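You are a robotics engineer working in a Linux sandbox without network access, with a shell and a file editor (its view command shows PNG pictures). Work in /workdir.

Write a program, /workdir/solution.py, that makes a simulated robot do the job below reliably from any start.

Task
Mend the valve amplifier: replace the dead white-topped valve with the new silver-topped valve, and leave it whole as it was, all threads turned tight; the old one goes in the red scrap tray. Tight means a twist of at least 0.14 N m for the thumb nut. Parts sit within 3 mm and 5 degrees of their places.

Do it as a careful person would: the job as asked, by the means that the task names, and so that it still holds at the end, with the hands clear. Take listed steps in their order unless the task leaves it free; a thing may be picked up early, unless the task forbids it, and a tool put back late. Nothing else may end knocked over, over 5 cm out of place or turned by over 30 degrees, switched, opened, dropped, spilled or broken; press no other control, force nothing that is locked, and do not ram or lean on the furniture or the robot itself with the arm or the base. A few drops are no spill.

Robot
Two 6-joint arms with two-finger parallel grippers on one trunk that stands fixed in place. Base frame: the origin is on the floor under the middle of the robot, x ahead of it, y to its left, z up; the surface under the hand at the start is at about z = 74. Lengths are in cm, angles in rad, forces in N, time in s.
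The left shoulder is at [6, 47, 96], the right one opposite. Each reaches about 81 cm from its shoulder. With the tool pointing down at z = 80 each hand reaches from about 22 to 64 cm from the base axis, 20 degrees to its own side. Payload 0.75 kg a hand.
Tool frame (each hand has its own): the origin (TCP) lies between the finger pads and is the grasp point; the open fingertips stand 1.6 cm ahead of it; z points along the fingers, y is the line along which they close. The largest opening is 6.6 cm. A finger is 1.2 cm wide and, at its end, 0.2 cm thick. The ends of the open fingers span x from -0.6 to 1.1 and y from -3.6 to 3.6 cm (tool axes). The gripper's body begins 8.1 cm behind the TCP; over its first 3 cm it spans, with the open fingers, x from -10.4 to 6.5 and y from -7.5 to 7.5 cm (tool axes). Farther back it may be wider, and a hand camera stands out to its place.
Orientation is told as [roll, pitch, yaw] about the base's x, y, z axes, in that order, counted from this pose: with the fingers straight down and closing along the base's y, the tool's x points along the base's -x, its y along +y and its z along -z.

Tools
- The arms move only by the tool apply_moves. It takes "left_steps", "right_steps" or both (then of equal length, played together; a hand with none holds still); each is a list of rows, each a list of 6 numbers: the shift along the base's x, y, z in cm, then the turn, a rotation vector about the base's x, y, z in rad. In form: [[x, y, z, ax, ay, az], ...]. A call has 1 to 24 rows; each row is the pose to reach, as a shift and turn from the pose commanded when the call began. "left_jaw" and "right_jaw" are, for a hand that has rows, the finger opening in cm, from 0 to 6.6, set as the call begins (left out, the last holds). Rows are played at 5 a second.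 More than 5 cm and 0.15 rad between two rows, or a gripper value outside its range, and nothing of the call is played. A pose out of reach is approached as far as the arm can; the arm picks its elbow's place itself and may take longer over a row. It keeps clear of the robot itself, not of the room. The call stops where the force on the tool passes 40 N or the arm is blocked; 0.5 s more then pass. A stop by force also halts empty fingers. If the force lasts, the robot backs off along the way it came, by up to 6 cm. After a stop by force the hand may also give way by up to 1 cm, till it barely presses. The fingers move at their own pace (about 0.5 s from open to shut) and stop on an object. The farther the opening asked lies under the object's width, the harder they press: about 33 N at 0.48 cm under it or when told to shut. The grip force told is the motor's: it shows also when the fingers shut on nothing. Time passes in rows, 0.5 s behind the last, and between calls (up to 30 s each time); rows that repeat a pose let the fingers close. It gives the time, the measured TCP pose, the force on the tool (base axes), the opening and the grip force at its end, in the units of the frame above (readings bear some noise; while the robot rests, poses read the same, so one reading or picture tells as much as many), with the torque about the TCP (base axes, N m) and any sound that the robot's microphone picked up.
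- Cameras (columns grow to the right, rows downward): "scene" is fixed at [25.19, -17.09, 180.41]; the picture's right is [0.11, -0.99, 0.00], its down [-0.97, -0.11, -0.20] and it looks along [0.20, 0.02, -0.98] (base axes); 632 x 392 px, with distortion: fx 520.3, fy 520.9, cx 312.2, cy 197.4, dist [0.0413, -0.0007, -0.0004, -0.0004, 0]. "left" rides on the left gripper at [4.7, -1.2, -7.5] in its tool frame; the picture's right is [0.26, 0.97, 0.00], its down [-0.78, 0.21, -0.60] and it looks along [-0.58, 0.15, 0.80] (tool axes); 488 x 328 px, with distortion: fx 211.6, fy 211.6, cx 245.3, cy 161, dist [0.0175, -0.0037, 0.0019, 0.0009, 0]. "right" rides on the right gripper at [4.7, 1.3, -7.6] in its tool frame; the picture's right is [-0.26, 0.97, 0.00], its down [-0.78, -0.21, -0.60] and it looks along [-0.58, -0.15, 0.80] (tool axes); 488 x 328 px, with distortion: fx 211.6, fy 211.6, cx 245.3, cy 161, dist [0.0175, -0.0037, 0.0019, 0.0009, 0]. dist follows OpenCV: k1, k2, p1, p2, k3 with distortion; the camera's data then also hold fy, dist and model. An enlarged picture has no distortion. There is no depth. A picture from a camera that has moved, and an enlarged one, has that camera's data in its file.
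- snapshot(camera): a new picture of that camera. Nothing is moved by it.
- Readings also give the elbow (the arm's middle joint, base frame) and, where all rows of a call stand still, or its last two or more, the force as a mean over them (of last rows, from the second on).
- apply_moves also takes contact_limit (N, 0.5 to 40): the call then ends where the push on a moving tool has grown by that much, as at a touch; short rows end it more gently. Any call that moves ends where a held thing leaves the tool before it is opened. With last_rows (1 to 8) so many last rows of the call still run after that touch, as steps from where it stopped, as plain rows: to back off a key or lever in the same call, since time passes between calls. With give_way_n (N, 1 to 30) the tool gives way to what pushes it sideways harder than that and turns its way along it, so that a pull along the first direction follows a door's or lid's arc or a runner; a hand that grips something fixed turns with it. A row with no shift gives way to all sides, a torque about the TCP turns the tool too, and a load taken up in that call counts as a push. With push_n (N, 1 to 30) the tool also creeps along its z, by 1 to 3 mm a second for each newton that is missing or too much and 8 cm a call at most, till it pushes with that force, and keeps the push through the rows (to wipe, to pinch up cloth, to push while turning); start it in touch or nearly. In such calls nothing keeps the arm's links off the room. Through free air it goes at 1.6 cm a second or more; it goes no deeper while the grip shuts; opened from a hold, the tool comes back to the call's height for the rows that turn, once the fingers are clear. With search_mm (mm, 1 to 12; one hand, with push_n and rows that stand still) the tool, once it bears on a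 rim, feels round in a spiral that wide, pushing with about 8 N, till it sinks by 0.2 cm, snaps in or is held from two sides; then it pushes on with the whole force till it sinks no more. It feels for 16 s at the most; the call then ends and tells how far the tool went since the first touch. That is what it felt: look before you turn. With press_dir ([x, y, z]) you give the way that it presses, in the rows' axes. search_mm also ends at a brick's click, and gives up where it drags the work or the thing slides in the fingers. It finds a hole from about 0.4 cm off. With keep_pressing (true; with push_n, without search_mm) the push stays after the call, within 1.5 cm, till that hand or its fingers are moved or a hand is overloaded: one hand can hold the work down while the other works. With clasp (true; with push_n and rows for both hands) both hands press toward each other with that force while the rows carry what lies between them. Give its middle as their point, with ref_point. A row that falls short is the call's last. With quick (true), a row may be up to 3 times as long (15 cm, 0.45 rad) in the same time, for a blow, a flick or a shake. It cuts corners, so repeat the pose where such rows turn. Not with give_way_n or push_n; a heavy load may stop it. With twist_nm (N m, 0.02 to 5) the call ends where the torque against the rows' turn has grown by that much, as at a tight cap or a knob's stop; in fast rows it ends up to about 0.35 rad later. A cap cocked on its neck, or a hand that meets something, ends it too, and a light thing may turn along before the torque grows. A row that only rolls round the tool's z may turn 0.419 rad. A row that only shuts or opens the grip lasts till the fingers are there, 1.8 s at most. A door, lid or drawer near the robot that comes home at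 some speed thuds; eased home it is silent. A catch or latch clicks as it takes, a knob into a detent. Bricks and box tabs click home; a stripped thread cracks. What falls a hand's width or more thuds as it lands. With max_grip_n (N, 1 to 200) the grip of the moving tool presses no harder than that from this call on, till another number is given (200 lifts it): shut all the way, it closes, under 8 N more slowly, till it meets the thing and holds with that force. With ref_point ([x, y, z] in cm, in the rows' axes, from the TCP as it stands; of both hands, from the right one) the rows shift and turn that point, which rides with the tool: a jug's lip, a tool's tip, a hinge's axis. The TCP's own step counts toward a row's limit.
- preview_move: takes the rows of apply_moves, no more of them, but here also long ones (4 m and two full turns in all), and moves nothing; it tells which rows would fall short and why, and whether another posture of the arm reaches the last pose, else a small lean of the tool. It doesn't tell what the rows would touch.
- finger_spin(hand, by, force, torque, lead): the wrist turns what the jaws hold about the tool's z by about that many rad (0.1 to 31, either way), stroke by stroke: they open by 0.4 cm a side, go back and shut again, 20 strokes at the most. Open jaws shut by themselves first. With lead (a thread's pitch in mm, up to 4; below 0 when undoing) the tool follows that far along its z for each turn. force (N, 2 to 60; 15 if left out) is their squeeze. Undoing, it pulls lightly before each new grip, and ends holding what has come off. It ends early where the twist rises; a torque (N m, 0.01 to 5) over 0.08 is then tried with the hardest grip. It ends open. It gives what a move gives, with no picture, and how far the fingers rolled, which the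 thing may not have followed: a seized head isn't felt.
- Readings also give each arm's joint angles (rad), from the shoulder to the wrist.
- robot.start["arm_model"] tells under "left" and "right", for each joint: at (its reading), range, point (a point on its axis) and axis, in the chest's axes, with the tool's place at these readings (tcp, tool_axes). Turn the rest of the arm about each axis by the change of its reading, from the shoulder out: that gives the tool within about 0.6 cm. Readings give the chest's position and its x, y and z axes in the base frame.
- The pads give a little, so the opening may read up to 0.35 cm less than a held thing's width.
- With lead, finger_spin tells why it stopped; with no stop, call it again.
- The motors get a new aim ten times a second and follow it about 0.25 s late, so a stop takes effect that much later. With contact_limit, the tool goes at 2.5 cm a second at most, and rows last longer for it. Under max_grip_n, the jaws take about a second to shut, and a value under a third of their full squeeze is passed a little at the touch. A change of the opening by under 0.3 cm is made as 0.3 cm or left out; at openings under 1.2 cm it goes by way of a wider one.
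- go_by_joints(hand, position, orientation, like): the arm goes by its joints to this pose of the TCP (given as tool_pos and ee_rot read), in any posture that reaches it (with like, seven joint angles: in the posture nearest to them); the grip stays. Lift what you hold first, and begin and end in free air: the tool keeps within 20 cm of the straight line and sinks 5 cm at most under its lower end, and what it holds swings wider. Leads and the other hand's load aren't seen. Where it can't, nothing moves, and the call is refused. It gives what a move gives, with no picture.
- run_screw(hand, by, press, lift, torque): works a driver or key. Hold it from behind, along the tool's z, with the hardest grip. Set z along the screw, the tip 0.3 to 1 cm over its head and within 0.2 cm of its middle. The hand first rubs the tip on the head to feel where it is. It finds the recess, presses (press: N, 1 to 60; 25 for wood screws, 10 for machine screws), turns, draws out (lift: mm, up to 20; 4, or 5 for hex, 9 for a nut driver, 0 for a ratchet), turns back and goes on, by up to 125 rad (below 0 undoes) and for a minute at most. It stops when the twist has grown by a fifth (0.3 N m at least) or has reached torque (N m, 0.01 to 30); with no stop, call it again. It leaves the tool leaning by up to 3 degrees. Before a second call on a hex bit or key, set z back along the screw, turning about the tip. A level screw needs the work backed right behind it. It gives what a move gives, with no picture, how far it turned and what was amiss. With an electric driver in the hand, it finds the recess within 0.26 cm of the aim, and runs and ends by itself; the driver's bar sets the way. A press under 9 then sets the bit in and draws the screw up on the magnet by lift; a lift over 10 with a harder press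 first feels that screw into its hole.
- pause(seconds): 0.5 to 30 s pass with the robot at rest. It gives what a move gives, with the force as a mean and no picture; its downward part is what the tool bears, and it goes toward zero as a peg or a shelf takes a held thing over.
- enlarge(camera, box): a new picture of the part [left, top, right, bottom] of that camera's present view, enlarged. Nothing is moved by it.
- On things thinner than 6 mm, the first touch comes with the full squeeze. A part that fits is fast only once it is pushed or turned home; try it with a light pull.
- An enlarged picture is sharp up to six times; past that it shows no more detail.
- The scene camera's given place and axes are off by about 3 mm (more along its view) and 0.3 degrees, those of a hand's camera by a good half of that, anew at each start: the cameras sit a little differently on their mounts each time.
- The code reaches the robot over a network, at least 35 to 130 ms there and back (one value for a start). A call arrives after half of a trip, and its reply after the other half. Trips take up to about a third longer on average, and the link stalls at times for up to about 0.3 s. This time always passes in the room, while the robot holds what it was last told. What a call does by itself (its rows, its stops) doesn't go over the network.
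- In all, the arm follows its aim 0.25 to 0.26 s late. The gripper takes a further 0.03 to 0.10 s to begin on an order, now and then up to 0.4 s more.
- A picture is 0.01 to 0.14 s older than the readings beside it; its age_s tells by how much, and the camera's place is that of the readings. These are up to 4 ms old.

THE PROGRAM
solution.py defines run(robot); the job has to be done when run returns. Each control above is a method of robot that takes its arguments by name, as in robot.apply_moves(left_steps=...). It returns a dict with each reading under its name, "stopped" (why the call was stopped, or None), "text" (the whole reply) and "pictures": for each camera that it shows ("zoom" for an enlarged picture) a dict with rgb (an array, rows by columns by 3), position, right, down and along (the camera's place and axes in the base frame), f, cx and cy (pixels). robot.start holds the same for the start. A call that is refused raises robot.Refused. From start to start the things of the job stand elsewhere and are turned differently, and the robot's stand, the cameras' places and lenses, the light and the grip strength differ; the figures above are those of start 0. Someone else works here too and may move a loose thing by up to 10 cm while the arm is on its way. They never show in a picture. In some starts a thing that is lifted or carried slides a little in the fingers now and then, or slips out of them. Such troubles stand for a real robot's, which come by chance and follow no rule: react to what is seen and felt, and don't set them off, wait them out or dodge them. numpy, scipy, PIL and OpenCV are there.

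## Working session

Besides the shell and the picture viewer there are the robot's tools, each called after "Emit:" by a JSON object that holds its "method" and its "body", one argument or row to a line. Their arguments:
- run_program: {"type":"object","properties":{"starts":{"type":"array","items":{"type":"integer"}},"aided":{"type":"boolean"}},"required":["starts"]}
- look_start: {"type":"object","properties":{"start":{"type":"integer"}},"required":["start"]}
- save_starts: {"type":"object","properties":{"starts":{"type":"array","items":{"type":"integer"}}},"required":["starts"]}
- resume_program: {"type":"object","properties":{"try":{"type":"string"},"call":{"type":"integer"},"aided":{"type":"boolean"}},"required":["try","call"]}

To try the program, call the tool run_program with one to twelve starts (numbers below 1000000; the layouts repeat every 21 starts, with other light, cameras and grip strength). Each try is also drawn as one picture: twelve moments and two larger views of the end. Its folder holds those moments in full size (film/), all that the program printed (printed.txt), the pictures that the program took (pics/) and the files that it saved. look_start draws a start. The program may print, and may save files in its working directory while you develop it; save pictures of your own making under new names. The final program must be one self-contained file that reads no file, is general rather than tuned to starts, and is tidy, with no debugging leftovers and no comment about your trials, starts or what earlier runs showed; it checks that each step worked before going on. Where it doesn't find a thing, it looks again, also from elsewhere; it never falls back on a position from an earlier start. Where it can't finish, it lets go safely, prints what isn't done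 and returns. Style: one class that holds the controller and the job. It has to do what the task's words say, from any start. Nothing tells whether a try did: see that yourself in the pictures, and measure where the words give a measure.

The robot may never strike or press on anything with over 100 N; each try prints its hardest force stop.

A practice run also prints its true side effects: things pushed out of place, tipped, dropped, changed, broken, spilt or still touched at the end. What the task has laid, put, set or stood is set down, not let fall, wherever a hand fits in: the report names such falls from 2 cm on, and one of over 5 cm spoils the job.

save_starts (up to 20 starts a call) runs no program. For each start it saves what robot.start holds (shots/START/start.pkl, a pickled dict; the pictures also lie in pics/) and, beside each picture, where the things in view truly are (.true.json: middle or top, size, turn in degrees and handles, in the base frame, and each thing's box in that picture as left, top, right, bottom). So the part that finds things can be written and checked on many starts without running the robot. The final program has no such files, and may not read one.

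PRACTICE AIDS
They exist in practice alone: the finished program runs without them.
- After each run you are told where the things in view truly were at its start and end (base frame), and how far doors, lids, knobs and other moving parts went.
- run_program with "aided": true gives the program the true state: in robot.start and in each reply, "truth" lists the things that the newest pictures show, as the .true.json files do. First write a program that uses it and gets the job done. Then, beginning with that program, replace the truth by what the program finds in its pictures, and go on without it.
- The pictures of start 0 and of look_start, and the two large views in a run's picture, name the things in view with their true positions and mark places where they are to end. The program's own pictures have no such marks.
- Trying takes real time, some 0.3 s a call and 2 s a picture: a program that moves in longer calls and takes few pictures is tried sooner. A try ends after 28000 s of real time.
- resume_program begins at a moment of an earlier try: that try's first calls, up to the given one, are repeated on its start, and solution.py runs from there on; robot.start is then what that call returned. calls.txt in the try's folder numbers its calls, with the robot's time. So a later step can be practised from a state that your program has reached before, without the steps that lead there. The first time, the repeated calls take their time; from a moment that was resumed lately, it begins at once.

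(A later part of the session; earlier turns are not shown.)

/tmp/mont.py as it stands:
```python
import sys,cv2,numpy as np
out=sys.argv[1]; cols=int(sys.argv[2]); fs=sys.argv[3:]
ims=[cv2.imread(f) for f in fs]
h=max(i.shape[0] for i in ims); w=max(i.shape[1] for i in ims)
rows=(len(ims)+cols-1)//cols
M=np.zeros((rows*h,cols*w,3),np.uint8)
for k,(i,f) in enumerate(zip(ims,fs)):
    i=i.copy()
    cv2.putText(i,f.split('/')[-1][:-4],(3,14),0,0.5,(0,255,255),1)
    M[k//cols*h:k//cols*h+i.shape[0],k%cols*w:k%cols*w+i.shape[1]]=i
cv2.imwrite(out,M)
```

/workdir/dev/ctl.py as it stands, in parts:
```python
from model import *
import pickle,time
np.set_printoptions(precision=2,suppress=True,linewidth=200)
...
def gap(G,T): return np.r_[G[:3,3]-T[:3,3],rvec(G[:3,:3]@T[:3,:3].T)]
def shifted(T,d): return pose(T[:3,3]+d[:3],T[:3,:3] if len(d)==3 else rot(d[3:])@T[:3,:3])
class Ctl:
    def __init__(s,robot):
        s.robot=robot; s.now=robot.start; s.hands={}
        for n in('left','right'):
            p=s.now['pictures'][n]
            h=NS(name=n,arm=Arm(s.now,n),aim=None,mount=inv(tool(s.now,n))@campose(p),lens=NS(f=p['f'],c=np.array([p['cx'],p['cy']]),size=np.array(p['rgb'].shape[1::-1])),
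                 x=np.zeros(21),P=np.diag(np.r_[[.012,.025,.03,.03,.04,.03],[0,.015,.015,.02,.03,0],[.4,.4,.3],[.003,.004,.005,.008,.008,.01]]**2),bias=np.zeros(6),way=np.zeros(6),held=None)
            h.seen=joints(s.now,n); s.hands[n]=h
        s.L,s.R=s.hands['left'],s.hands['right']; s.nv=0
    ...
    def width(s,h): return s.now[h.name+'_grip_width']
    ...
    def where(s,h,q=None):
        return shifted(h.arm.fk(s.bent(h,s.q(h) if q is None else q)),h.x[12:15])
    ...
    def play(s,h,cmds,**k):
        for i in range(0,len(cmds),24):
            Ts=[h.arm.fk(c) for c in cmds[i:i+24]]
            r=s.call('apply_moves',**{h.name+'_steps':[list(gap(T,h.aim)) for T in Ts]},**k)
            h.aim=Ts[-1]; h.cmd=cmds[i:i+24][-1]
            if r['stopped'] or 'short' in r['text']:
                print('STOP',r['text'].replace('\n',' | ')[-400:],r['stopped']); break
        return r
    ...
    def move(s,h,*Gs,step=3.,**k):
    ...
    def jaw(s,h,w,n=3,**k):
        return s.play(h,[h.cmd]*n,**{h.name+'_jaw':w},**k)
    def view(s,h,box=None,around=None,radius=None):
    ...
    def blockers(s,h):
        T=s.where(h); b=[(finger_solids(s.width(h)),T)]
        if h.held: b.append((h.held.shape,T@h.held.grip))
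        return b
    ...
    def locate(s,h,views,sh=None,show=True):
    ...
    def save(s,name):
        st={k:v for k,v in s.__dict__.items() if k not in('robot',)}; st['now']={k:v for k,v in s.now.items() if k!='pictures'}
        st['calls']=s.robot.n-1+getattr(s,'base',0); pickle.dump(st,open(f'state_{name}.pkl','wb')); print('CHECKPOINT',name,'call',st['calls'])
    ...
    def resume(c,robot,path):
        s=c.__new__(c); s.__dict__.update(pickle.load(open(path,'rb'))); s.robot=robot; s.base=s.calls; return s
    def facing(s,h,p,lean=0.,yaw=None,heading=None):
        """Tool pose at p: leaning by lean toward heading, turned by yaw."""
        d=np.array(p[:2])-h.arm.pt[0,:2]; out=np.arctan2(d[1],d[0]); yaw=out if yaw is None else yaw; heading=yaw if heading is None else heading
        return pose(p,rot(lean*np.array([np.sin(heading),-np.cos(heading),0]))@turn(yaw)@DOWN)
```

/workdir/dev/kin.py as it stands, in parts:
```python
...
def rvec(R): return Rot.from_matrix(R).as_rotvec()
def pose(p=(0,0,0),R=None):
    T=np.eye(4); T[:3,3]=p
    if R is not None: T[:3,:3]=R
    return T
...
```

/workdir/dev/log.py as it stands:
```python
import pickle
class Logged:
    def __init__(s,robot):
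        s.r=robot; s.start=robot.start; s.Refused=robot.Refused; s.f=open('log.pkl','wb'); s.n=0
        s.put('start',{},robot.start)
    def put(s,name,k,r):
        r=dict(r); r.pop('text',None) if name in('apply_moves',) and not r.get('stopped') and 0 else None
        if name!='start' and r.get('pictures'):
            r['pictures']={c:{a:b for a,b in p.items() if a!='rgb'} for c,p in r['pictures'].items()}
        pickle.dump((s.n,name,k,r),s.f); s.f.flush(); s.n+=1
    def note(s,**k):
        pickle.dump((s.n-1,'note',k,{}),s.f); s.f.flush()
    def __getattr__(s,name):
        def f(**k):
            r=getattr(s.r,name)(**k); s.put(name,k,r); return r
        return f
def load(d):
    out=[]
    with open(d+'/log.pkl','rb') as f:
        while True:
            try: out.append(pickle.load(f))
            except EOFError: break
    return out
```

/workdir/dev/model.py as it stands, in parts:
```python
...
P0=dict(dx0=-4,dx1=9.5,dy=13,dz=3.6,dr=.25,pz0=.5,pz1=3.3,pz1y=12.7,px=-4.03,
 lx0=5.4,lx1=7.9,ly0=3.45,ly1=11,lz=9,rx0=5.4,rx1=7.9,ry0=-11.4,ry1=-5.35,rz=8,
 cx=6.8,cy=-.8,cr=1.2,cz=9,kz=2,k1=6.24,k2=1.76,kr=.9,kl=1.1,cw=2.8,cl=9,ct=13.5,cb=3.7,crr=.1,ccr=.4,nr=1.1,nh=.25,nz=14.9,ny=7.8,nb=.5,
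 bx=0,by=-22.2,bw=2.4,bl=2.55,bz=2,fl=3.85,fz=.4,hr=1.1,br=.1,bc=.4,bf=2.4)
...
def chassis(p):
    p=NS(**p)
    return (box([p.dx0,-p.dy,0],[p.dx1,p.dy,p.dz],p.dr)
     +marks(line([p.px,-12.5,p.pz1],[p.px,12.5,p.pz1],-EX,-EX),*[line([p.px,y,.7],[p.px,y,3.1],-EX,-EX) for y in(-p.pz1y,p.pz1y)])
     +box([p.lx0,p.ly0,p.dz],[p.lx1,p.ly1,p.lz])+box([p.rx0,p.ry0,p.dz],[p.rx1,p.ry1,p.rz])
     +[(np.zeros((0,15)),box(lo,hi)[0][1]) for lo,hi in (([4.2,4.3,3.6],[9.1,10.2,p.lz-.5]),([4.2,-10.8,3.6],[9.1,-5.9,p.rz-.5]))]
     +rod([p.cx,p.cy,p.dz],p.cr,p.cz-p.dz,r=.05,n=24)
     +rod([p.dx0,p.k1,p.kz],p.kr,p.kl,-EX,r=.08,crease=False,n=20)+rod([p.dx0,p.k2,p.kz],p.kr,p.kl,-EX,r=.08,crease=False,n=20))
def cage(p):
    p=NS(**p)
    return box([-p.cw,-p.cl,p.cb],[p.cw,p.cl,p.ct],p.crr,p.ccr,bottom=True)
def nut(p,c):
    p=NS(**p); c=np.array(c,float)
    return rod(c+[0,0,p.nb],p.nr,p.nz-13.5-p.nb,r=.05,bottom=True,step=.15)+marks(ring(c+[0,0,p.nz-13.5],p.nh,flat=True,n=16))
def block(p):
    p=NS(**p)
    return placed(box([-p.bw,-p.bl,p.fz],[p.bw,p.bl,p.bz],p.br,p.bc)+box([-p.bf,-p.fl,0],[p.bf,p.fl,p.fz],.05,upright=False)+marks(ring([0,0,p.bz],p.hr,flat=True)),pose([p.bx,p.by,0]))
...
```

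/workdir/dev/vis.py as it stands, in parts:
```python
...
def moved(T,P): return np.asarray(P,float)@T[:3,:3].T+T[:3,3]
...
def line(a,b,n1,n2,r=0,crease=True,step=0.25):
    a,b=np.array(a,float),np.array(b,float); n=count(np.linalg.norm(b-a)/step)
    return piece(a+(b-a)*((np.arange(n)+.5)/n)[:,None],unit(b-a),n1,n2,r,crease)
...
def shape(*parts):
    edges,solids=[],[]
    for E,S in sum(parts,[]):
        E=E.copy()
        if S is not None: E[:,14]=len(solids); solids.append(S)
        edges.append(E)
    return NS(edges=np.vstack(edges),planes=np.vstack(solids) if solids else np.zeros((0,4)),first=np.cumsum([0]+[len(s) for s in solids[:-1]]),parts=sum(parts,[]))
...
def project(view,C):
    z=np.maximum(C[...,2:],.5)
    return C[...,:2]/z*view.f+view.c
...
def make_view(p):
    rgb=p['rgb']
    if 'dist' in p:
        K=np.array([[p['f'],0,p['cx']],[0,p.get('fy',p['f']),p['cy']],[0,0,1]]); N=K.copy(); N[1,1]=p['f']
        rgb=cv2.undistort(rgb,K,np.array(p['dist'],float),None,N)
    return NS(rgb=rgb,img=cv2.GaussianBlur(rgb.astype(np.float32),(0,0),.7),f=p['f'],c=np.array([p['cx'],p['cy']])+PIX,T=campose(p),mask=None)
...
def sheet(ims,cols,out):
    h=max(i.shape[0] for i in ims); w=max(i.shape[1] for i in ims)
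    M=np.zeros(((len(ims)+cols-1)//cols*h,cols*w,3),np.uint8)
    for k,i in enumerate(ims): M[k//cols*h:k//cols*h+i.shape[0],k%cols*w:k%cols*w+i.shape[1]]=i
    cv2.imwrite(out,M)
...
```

View /tmp/a.png

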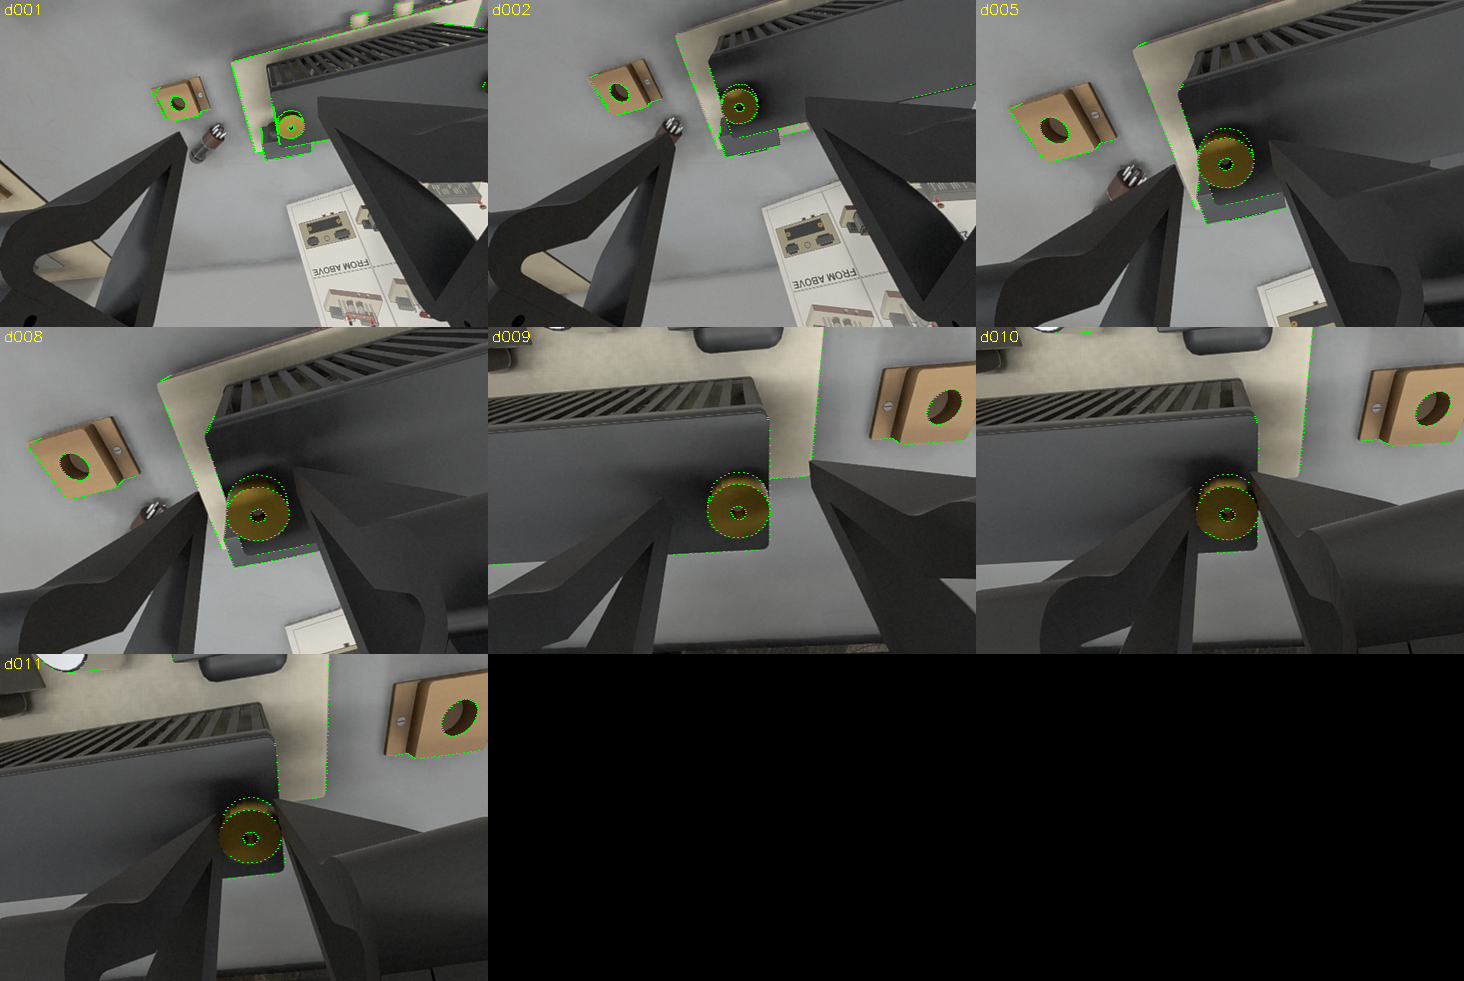

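```bash
cd /workdir; cat >> dev/ctl.py <<'E'
    def roll(s,h,to,step=.4,**k):
        n=int(abs(to-h.cmd[5])/step)+1; c=h.cmd.copy()
        return s.play(h,[c+np.eye(6)[5]*(to-c[5])*(i+1)/n for i in range(n)],**k)
    def twist(s,h): return float(np.dot(s.now[h.name+'_torque'],s.where(h)[:3,2]))
E
cat > solution.py <<'E'
import sys; sys.path.insert(0,'/workdir/dev')
from ctl import *; from log import Logged
def run(robot):
    t0=time.time()
    s=Ctl.resume(Logged(robot),'/workdir/runs/009_start13/state_a.pkl'); h=s.R
    N=moved(s.amp,[0,-7.8,13.5]); sh=shape(nut(P0,[0,0,0])); s.shape=shape(chassis(P0),cage(P0),block(P0))
    z=0; Tn=pose(N)
    for i in range(16):
        s.roll(h,2.7,right_jaw=3.2)
        q=s.q(h); T=s.where(h); G=s.facing(h,N+[0,0,z+2.05],yaw=np.arctan2(-T[1,0],-T[0,0])); s.move(h,G,step=.3)
        s.jaw(h,0,3); e=gap(G,s.where(h))*10; w=s.width(h)
        s.roll(h,2.3); t1=s.twist(h)
        s.roll(h,-.6); t2=s.twist(h); 
        s.roll(h,-2.7); t3=s.twist(h); e2=gap(G,s.where(h))*10
        v=s.view(h,[92,0,396,204]); s.locate(h,[v])
        f=fit(sh,Tn,[v],[.05,.05,.1,.02,.02,.001],(8,4,3),s.blockers(h)); Tn=pose([N[0],N[1],f.T[2,3]]); z=f.T[2,3]-N[2]
        print(i,s.now['time'],'grip',w,s.now['right_gripper_force'],e[:3],e2[:3],np.array([t1,t2,t3]),'nut',(f.T[:3,3]-N)*10,np.degrees(rvec(f.T[:3,:3])),round(f.score,2))
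        if z>.4:
            c=h.cmd.copy(); z0=s.where(h)[2,3]; s.move(h,shifted(s.where(h),[0,0,.7]),step=.3); dz=s.where(h)[2,3]-z0; print('pull',dz,s.now['right_contact_force'],s.width(h))
            if dz>.45: break
            s.play(h,[c])
        s.jaw(h,3.2,2)
    s.move(h,shifted(s.where(h),[0,0,2]),step=1); s.roll(h,0.5)
    s.view(h); s.view(h,[183,70,305,152]); print(time.time()-t0); s.save('b')
E
```

```text
(no output)
```

Emit:
{"method": "resume_program", "body": {
  "try": "009_start13",
  "call": 22
}}

```text
start 13: the program ran to its end; ended at 126 s after 72 calls; force stops 0; side effects: amp nut1 is still touched; picture: runs/010_start13/film.png
truly, at the start (base frame, cm): valve cage middle [45.7, -15.0, 82.6], turned -90.0 degrees; silver-topped valve middle [45.7, -12.6, 81.1], turned -90.0 degrees; silver-topped valve middle [53.4, -35.6, 75.5], turned -55.0 degrees; thumb nut middle [45.7, -7.2, 88.2], turned -90.0 degrees; thumb nut middle [45.7, -22.8, 88.2], turned -90.0 degrees; dead white-topped valve middle [45.7, -17.4, 81.1], turned -90.0 degrees; amp scrap top [46.0, 8.2, 74.4], turned -90.0 degrees; red scrap tray middle [46.0, 8.2, 75.4], turned -90.0 degrees; amplifier chassis middle [48.0, -15.0, 81.3], turned -90.0 degrees
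truly, at the end (base frame, cm): valve cage middle [45.7, -15.0, 82.6], turned -90.0 degrees; silver-topped valve middle [45.7, -12.6, 81.1], turned -90.0 degrees; silver-topped valve middle [53.4, -35.6, 75.5], turned -55.0 degrees; thumb nut middle [45.7, -7.2, 88.2], turned -90.0 degrees; thumb nut middle [46.0, -22.8, 91.8], turned 35.0 degrees; dead white-topped valve middle [45.7, -17.4, 81.1], turned -90.0 degrees; amp scrap top [46.0, 8.2, 74.4], turned -90.0 degrees; amplifier chassis middle [47.9, -15.0, 81.3], turned -90.0 degrees; red scrap tray middle [46.0, 8.2, 75.4], turned -90.0 degrees; pickup cover middle [51.5, 41.5, 74.9], turned -90.0 degrees; amplifier leaflet middle [75.9, -2.2, 87.3], turned -76.0 degrees; cream coil middle [47.5, 54.0, 74.6], turned -86.0 degrees; black coil middle [54.0, 54.0, 74.6], turned -93.0 degrees
  v9 locate 0.77 n97 far 0.9 [ 0.01 -0.09  0.05] [ 0.16  0.08 -0.2 ] resid [-0. -0. -0.]
0 31.0 grip 2.09 32.5 [-0.11 -0.15 -0.3 ] [ 0.01 -0.61 -0.4 ] [0.06 0.01 0.02] nut [ 0.03 -0.01  0.94] [-0.14  0.31  0.  ] 0.57
  v10 locate 0.78 n99 far 0.7 [0.06 0.   0.02] [ 0.05 -0.03  0.09] resid [ 0.  0. -0.]
1 43.2 grip 2.09 31.6 [-0.04 -0.21 -1.26] [-0.05  0.13 -1.91] [ 0.06 -0.01  0.  ] nut [0.06 0.02 1.69] [0.03 0.29 0.  ] 0.57
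  v11 locate 0.75 n97 far 0.3 [ 0.01 -0.01  0.  ] [ 0.01 -0.02 -0.03] resid [ 0. -0. -0.]
2 55.4 grip 2.11 32.0 [-0.71  0.75  0.56] [ 0.03  0.02 -0.28] [0.09 0.07 0.01] nut [ 0.09 -0.01  2.36] [ 0.03  0.38 -0.  ] 0.56
  v12 locate 0.78 n96 far 0.5 [-0.02  0.03  0.  ] [-0.01  0.03  0.01] resid [0. 0. 0.]
3 67.7 grip 2.09 31.8 [-0.26  1.01  0.19] [ 0.48  0.49 -0.63] [ 0.08  0.05 -0.01] nut [ 0.01 -0.03  3.  ] [-0.02  0.33 -0.  ] 0.61
  v13 locate 0.76 n99 far 0.8 [-0.04  0.02  0.02] [0.01 0.1  0.08] resid [-0.  0.  0.]
4 80.1 grip 2.04 31.9 [-1.08  0.12  1.41] [-1.16  0.19  0.85] [-0.02 -0.01  0.01] nut [0.18 0.02 3.77] [-0.09  0.39 -0.  ] 0.64
  v14 locate 0.79 n105 far 0.9 [ 0.04 -0.02 -0.04] [-0.02 -0.02 -0.13] resid [ 0. -0. -0.]
5 92.3 grip 2.06 32.6 [ 0.25  1.14 -1.67] [ 1.29 -0.05 -2.03] [-0.01  0.06  0.02] nut [0.05 0.02 4.54] [-0.01  0.39  0.  ] 0.62
pull -3.231872473463682e-05 [3.6, 1.5, -17.8] 2.06
  v15 locate 0.76 n104 far 0.6 [-0.01  0.03 -0.02] [0.07 0.07 0.07] resid [ 0.  0. -0.]
6 106.6 grip 2.09 31.9 [1.06 1.44 0.61] [ 1.24  0.58 -0.17] [ 0.03 -0.    0.01] nut [ 0.13 -0.05  5.11] [-0.11  0.46 -0.  ] 0.64
pull 0.14243627060724862 [3.2, 1.7, -19.8] 2.09
  v16 locate 0.80 n110 far 0.9 [ 0.02 -0.07  0.02] [-0.03  0.06 -0.07] resid [-0. -0. -0.]
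7 120.7 grip 2.09 32.0 [ 0.04 -0.22 -0.95] [ 0.1  -0.28 -1.86] [-0.01 -0.06  0.03] nut [-0.01 -0.26  5.93] [ 0.34 -0.04  0.  ] 0.64
pull 0.7182709232922093 [2.2, 0.4, -6.7] 2.09
114.91198945045471
CHECKPOINT b call 94
```

```bash
cd /workdir; python3 /tmp/mont.py /tmp/a.png 3 runs/010_start13/v01[678].png; tail -3 runs/010_start13/calls.txt; python3 - <<'E'
s=open('dev/log.py').read()
s=s.replace("r=getattr(s.r,name)(**k); s.put(name,k,r); return r","t=time.time(); r=getattr(s.r,name)(**k); r['wall']=(t,time.time()); s.put(name,k,r); return r").replace("import pickle","import pickle,time")
open('dev/log.py','w').write(s)
E
```

```text
92 125.9 s apply_moves
93 126.0 s enlarge
94 126.1 s enlarge
```

View /tmp/a.png

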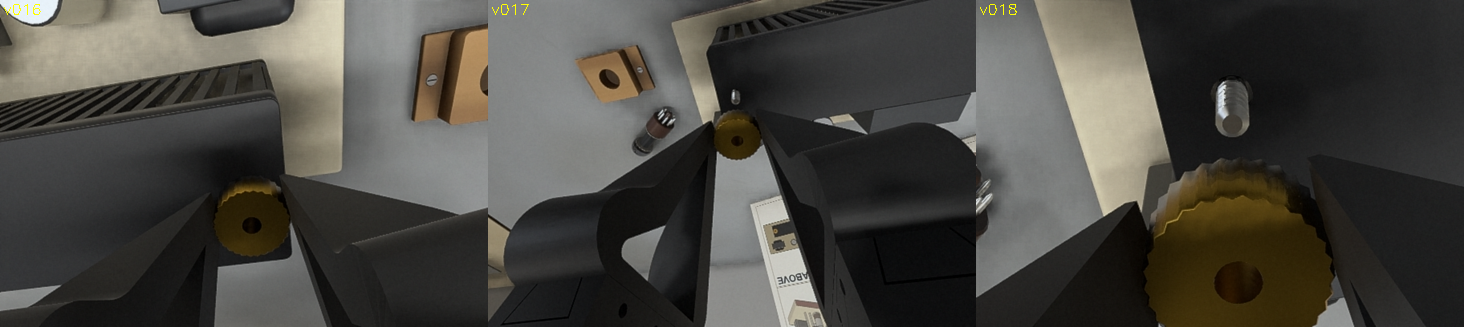

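```bash
cd /workdir; cat > /tmp/b.py <<'E'
import sys; sys.path.insert(0,'/workdir/dev')
from model import *
import pickle
ims=[]
for st in (1,3,7,12,15,19):
    s=pickle.load(open(f'shots/{st}/start.pkl','rb')); v=make_view(s['pictures']['scene'])
    xs=np.arange(100,0,-.25); ys=np.arange(60,-90,-.25); X,Y=np.meshgrid(xs,ys,indexing='ij')
    uv=project(v,moved(inv(v.T),np.dstack([X,Y,0*X+74]))).astype(np.float32)
    im=cv2.remap(v.rgb[:,:,::-1],uv,None,cv2.INTER_LINEAR).copy()
    for x in range(0,100,10): cv2.line(im,(0,(100-x)*4),(600,(100-x)*4),(0,200,0),1) if x%20==0 else 0; cv2.putText(im,str(x),(0,(100-x)*4),0,.4,(0,255,255))
    for y in range(-80,60,20): cv2.line(im,((60-y)*4,0),((60-y)*4,400),(0,200,0),1); cv2.putText(im,str(y),((60-y)*4,395),0,.4,(0,255,255))
    ims.append(im)
sheet(ims,2,'/tmp/a.png')
E
python3 /tmp/b.py
```

```text
(no output)
```

View /tmp/a.png

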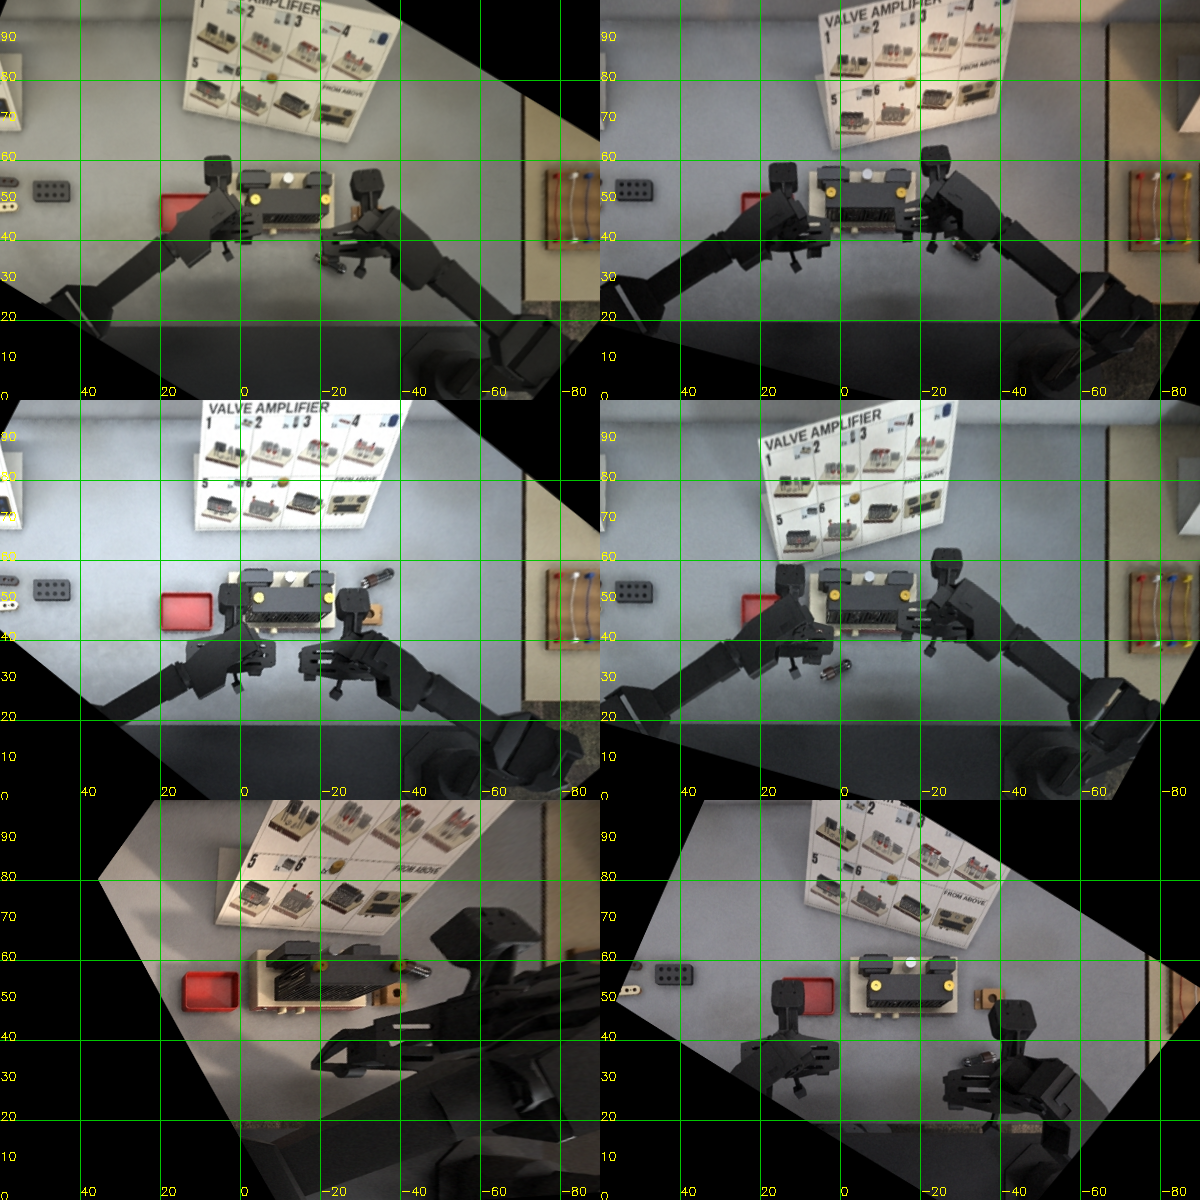

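```bash
cd /workdir; ls; ls dev runs; cat dev/kin.py dev/log.py; cat solution.py
```

```text
dev
pics
runs
shots
solution.py
start0
dev:
P.json
__pycache__
bundle.py
ctl.py
kin.py
log.py
model.py
vis.py

runs:
002_start1
003_start8
004_start10
005_start10
006_start0
007_start14
007_start15
007_start6
007_start8
008_start0
008_start7
009_start13
010_start13
import numpy as np
from scipy.spatial.transform import Rotation as Rot
DOWN=np.diag([-1.,1.,-1.])
def rot(v): return Rot.from_rotvec(v).as_matrix()
def rvec(R): return Rot.from_matrix(R).as_rotvec()
def pose(p=(0,0,0),R=None):
    T=np.eye(4); T[:3,3]=p
    if R is not None: T[:3,:3]=R
    return T
def inv(T):
    return pose(-T[:3,:3].T@T[:3,3],T[:3,:3].T)
def tool(r,h):
    return pose(r[h+'_tool_pos'],Rot.from_euler('xyz',r[h+'_ee_rot']).as_matrix()@DOWN)
def campose(p):
    return pose(p['position'],Rot.from_matrix(np.c_[p['right'],p['down'],p['along']]).as_matrix())
J6=[0,1,3,4,5,6]
class Arm:
    def __init__(s,start,h):
        m=start['arm_model'][h]
        C=pose(start['chest position'],np.array(start['chest axes']).T)
        s.at=np.array(m['at'])[J6]; s.rng=np.array(m['range'])[J6]
        s.pt=np.array(m['point'])[J6]@C[:3,:3].T+C[:3,3]
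        ax=np.array(m['axis'])[J6]@C[:3,:3].T; s.ax=ax/np.linalg.norm(ax,axis=1)[:,None]
        s.M=C@pose(m['tcp'],Rot.from_matrix(np.array(m['tool_axes']).T).as_matrix())
    def fk(s,q,jac=False):
        T=np.eye(4); A=[];P=[]
        for i in range(6):
            A.append(T[:3,:3]@s.ax[i]); P.append(T[:3,:3]@s.pt[i]+T[:3,3])
            R=rot(s.ax[i]*(q[i]-s.at[i])); T=T@pose(s.pt[i]-R@s.pt[i],R)
        T=T@s.M
        if not jac: return T
        A=np.array(A);P=np.array(P)
        return T,np.vstack([np.cross(A,T[:3,3]-P).T,A.T])
    def ik(s,G,q):
        q=np.array(q,float)
        for _ in range(60):
            T,J=s.fk(q,True)
            e=np.r_[G[:3,3]-T[:3,3],rvec(G[:3,:3]@T[:3,:3].T)*20]
            if np.abs(e).max()<1e-4: break
            J=J*np.array([1,1,1,20,20,20])[:,None]
            d=np.linalg.solve(J.T@J+0.05*np.eye(6),J.T@e)
            q+=d*min(1,0.3/np.abs(d).max())
        return q
def joints(r,h): return np.array(r[h+'_joint angles'])[J6]
import pickle,time
class Logged:
    def __init__(s,robot):
        s.r=robot; s.start=robot.start; s.Refused=robot.Refused; s.f=open('log.pkl','wb'); s.n=0
        s.put('start',{},robot.start)
    def put(s,name,k,r):
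        r=dict(r); r.pop('text',None) if name in('apply_moves',) and not r.get('stopped') and 0 else None
        if name!='start' and r.get('pictures'):
            r['pictures']={c:{a:b for a,b in p.items() if a!='rgb'} for c,p in r['pictures'].items()}
        pickle.dump((s.n,name,k,r),s.f); s.f.flush(); s.n+=1
    def note(s,**k):
        pickle.dump((s.n-1,'note',k,{}),s.f); s.f.flush()
    def __getattr__(s,name):
        def f(**k):
            t=time.time(); r=getattr(s.r,name)(**k); r['wall']=(t,time.time()); s.put(name,k,r); return r
        return f
def load(d):
    out=[]
    with open(d+'/log.pkl','rb') as f:
        while True:
            try: out.append(pickle.load(f))
            except EOFError: break
    return out
import sys; sys.path.insert(0,'/workdir/dev')
from ctl import *; from log import Logged
def run(robot):
    t0=time.time()
    s=Ctl.resume(Logged(robot),'/workdir/runs/009_start13/state_a.pkl'); h=s.R
    N=moved(s.amp,[0,-7.8,13.5]); sh=shape(nut(P0,[0,0,0])); s.shape=shape(chassis(P0),cage(P0),block(P0))
    z=0; Tn=pose(N)
    for i in range(16):
        s.roll(h,2.7,right_jaw=3.2)
        q=s.q(h); T=s.where(h); G=s.facing(h,N+[0,0,z+2.05],yaw=np.arctan2(-T[1,0],-T[0,0])); s.move(h,G,step=.3)
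        s.jaw(h,0,3); e=gap(G,s.where(h))*10; w=s.width(h)
        s.roll(h,2.3); t1=s.twist(h)
        s.roll(h,-.6); t2=s.twist(h); 
        s.roll(h,-2.7); t3=s.twist(h); e2=gap(G,s.where(h))*10
        v=s.view(h,[92,0,396,204]); s.locate(h,[v])
        f=fit(sh,Tn,[v],[.05,.05,.1,.02,.02,.001],(8,4,3),s.blockers(h)); Tn=pose([N[0],N[1],f.T[2,3]]); z=f.T[2,3]-N[2]
        print(i,s.now['time'],'grip',w,s.now['right_gripper_force'],e[:3],e2[:3],np.array([t1,t2,t3]),'nut',(f.T[:3,3]-N)*10,np.degrees(rvec(f.T[:3,:3])),round(f.score,2))
        if z>.4:
            c=h.cmd.copy(); z0=s.where(h)[2,3]; s.move(h,shifted(s.where(h),[0,0,.7]),step=.3); dz=s.where(h)[2,3]-z0; print('pull',dz,s.now['right_contact_force'],s.width(h))
            if dz>.45: break
            s.play(h,[c])
        s.jaw(h,3.2,2)
    s.move(h,shifted(s.where(h),[0,0,2]),step=1); s.roll(h,0.5)
    s.view(h); s.view(h,[183,70,305,152]); print(time.time()-t0); s.save('b')
```

```bash
cd /workdir; cat dev/ctl.py
```

```text
from model import *
import pickle,time
np.set_printoptions(precision=2,suppress=True,linewidth=200)
TICK=2*np.pi/4096
def turn(yaw): return rot([0,0,yaw])
def gap(G,T): return np.r_[G[:3,3]-T[:3,3],rvec(G[:3,:3]@T[:3,:3].T)]
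def shifted(T,d): return pose(T[:3,3]+d[:3],T[:3,:3] if len(d)==3 else rot(d[3:])@T[:3,:3])
class Ctl:
    def __init__(s,robot):
        s.robot=robot; s.now=robot.start; s.hands={}
        for n in('left','right'):
            p=s.now['pictures'][n]
            h=NS(name=n,arm=Arm(s.now,n),aim=None,mount=inv(tool(s.now,n))@campose(p),lens=NS(f=p['f'],c=np.array([p['cx'],p['cy']]),size=np.array(p['rgb'].shape[1::-1])),
                 x=np.zeros(21),P=np.diag(np.r_[[.012,.025,.03,.03,.04,.03],[0,.015,.015,.02,.03,0],[.4,.4,.3],[.003,.004,.005,.008,.008,.01]]**2),bias=np.zeros(6),way=np.zeros(6),held=None)
            h.seen=joints(s.now,n); s.hands[n]=h
        s.L,s.R=s.hands['left'],s.hands['right']; s.nv=0
    def call(s,name,**k):
        r=getattr(s.robot,name)(**k)
        if 'time' in r and 'left_tool_pos' in r: s.now=r
        return r
    def q(s,h): return joints(s.now,h.name)
    def width(s,h): return s.now[h.name+'_grip_width']
    def loads(s,h,q):
        T,J=h.arm.fk(q,True)
        return -(J[2]+np.cross(J[3:].T,-8*T[:3,2])[:,2])/np.array([1,50,30,12,12,1e9])
    def bent(s,h,q): return q+h.x[:6]+h.x[6:12]*s.loads(h,q)+h.x[15:]
    def where(s,h,q=None):
        return shifted(h.arm.fk(s.bent(h,s.q(h) if q is None else q)),h.x[12:15])
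    def solve(s,h,G,q=None):
        q=s.q(h) if q is None else q; b=s.bent(h,q)
        b=h.arm.ik(shifted(G,-h.x[12:15]),b)
        for _ in range(3): q=q+b-s.bent(h,q)
        return q
    def lag(s,h,q,way):
        g=s.loads(h,q)
        return -g*[0,.020,.009,.002,.002,0]+way*(np.array([.0025,.004,.003,.0025,.004,.003])+np.abs(g)*[0,.0125,.003,.001,.001,0])+h.bias
    def anchor(s,h):
        q=s.q(h); T=h.arm.fk(q+s.lag(h,q,0*h.way)-h.bias)
        s.call('go_by_joints',hand=h.name,position=list(T[:3,3]),orientation=list(Rot.from_matrix(T[:3,:3]@DOWN).as_euler('xyz')))
        h.aim=T; h.cmd=h.arm.ik(T,q); h.bias=np.zeros(6); h.way=np.zeros(6)
    def play(s,h,cmds,**k):
        for i in range(0,len(cmds),24):
            Ts=[h.arm.fk(c) for c in cmds[i:i+24]]
            r=s.call('apply_moves',**{h.name+'_steps':[list(gap(T,h.aim)) for T in Ts]},**k)
            h.aim=Ts[-1]; h.cmd=cmds[i:i+24][-1]
            if r['stopped'] or 'short' in r['text']:
                print('STOP',r['text'].replace('\n',' | ')[-400:],r['stopped']); break
        return r
    def follow(s,h,qs,**k):
        cmds=[]; last=s.q(h); prev=h.cmd
        for q in qs:
            h.way=np.where(np.abs(q-last)>.0012,np.sign(q-last),h.way); last=np.where(np.abs(q-last)>.0012,q,last)
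            c=q+s.lag(h,q,h.way); d=gap(h.arm.fk(c),h.arm.fk(prev))
            n=int(max(np.linalg.norm(d[:3])/4.5,np.linalg.norm(d[3:])/.135))+1
            cmds+=[prev+(c-prev)*(i+1)/n for i in range(n)]; prev=c
        return s.play(h,cmds,**k)
    def move(s,h,*Gs,step=3.,**k):
        T=s.where(h); q=s.q(h); qs=[]
        for G in Gs:
            d=gap(G,T); n=int(max(np.linalg.norm(d[:3])/step,np.linalg.norm(d[3:])/min(.12,step*.08)))+1
            for i in range(n): q=s.solve(h,shifted(T,d*(i+1)/n),q); qs.append(q)
            T=G
        miss=gap(G,s.where(h,q))
        if np.abs(miss[:3]).max()>.1: print('OUT OF REACH',miss); raise RuntimeError('reach')
        return s.follow(h,qs,**k)
    def swing(s,h,G,**k):
        q0=s.q(h); q1=s.solve(h,G); n=int(np.abs(q1-q0).max()/.1)+1
        return s.follow(h,[q0+(q1-q0)*(i+1)/n for i in range(n)],**k)
    def jaw(s,h,w,n=3,**k):
        return s.play(h,[h.cmd]*n,**{h.name+'_jaw':w},**k)
    def view(s,h,box=None,around=None,radius=None):
        if around is not None:
            c=moved(inv(s.where(h)@h.mount),around); u=c[:2]/c[2]*h.lens.f+h.lens.c
            half=np.clip(radius/c[2]*h.lens.f,h.lens.size[1]/12,h.lens.size[1]/2)*h.lens.size/h.lens.size[1]
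            u=np.clip(u,half,h.lens.size-half); box=np.r_[u-half,u+half]
        box=np.r_[0,0,h.lens.size] if box is None else box
        v=make_view(s.call('enlarge',camera=h.name,box=[int(round(b)) for b in box])['pictures']['zoom'])
        v.T=s.where(h)@h.mount; v.n=s.robot.n-1
        s.robot.note(view=h.name,T=v.T,tool=s.where(h),w=s.width(h),f=v.f,c=v.c,nv=s.nv); cv2.imwrite(f'v{s.nv:03d}.png',v.rgb[:,:,::-1]); v.nv=s.nv; s.nv+=1
        return v
    def blockers(s,h):
        T=s.where(h); b=[(finger_solids(s.width(h)),T)]
        if h.held: b.append((h.held.shape,T@h.held.grip))
        return b
    def calibrate(s,h):
        v=s.view(h,[122,50,366,214]); v.T=h.mount; sh=finger_lines(s.width(h)); about=h.mount[:3,3]; sig=[.17,.17,.17,.002,.002,.002]
        f=max((fit(sh,np.eye(4),[v],sig,(5,3),about=about,start=T) for T in search(sh,np.eye(4),v,np.diag(sig)[:,:3],about=about,tries=600)),key=lambda f:f.score)
        print('mount',h.name,f.off[:3],f.score); h.mount=inv(f.T)@h.mount
    def locate(s,h,views,sh=None,show=True):
        sh=sh or s.shape; q=s.q(h)
        keep=np.r_[np.ones(15),np.full(6,.97*np.exp(-np.linalg.norm(q-h.seen)/.5))]
        h.x=h.x*keep; h.P=h.P*np.outer(keep,keep)+np.diag((1-keep**2)*np.r_[np.zeros(15),.003,.004,.005,.008,.008,.01]**2); h.seen=q
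        T,J=h.arm.fk(s.bent(h,q),True); Ra=s.amp[:3,:3]
        J=np.vstack([J[:3]+np.cross(J[3:].T,s.amp[:3,3]-T[:3,3]).T,J[3:]])
        H=np.c_[J,J*s.loads(h,q),np.eye(6)[:,:3],J]; H=-np.vstack([Ra.T@H[:3],Ra.T@H[3:]])
        S=H@h.P@H.T+np.diag([.03,.03,.03,.001,.001,.001])**2
        for v in views: v.T=s.where(h)@h.mount
        b=s.blockers(h)
        c=search(sh,s.amp,views[0],np.linalg.cholesky(S)*1.5,b,tries=1500,keep=3)
        f=max((fit(sh,s.amp,views[:1],S*4,(5,3),b,start=x) for x in c+[s.amp]),key=lambda f:f.score-.005*f.far**2)
        if len(views)>1: f=fit(sh,s.amp,views,S*4,(6,3),b,start=f.T)
        before=s.where(h); true=s.amp@inv(f.T)@before
        if f.score>.4:
            K=h.P@H.T@np.linalg.inv(S); h.P=h.P-K@(S-f.cov)@K.T
            for _ in range(3):
                D=inv(s.amp)@s.where(h)@inv(true)@s.amp
                h.x=h.x+K@np.r_[D[:3,3],rvec(D[:3,:3])]
        d=gap(true,before)
        print(f'  v{views[0].nv} locate {f.score:.2f} n{f.n} far {f.far*2:.1f}',d[:3],np.degrees(d[3:]),'resid',gap(true,s.where(h))[:3])
        for v in views: v.T=s.where(h)@h.mount; s.robot.note(nv=v.nv,Tfit=true@h.mount,score=f.score)
        if show: cv2.imwrite(f'd{views[0].nv:03d}.png',draw(views[0],[(sh,s.amp)],s.blockers(h)))
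        return f
    def save(s,name):
        st={k:v for k,v in s.__dict__.items() if k not in('robot',)}; st['now']={k:v for k,v in s.now.items() if k!='pictures'}
        st['calls']=s.robot.n-1+getattr(s,'base',0); pickle.dump(st,open(f'state_{name}.pkl','wb')); print('CHECKPOINT',name,'call',st['calls'])
    @classmethod
    def resume(c,robot,path):
        s=c.__new__(c); s.__dict__.update(pickle.load(open(path,'rb'))); s.robot=robot; s.base=s.calls; return s
    def facing(s,h,p,lean=0.,yaw=None,heading=None):
        """Tool pose at p: leaning by lean toward heading, turned by yaw."""
        d=np.array(p[:2])-h.arm.pt[0,:2]; out=np.arctan2(d[1],d[0]); yaw=out if yaw is None else yaw; heading=yaw if heading is None else heading
        return pose(p,rot(lean*np.array([np.sin(heading),-np.cos(heading),0]))@turn(yaw)@DOWN)
    def roll(s,h,to,step=.4,**k):
        n=int(abs(to-h.cmd[5])/step)+1; c=h.cmd.copy()
        return s.play(h,[c+np.eye(6)[5]*(to-c[5])*(i+1)/n for i in range(n)],**k)
    def twist(s,h): return float(np.dot(s.now[h.name+'_torque'],s.where(h)[:3,2]))
```

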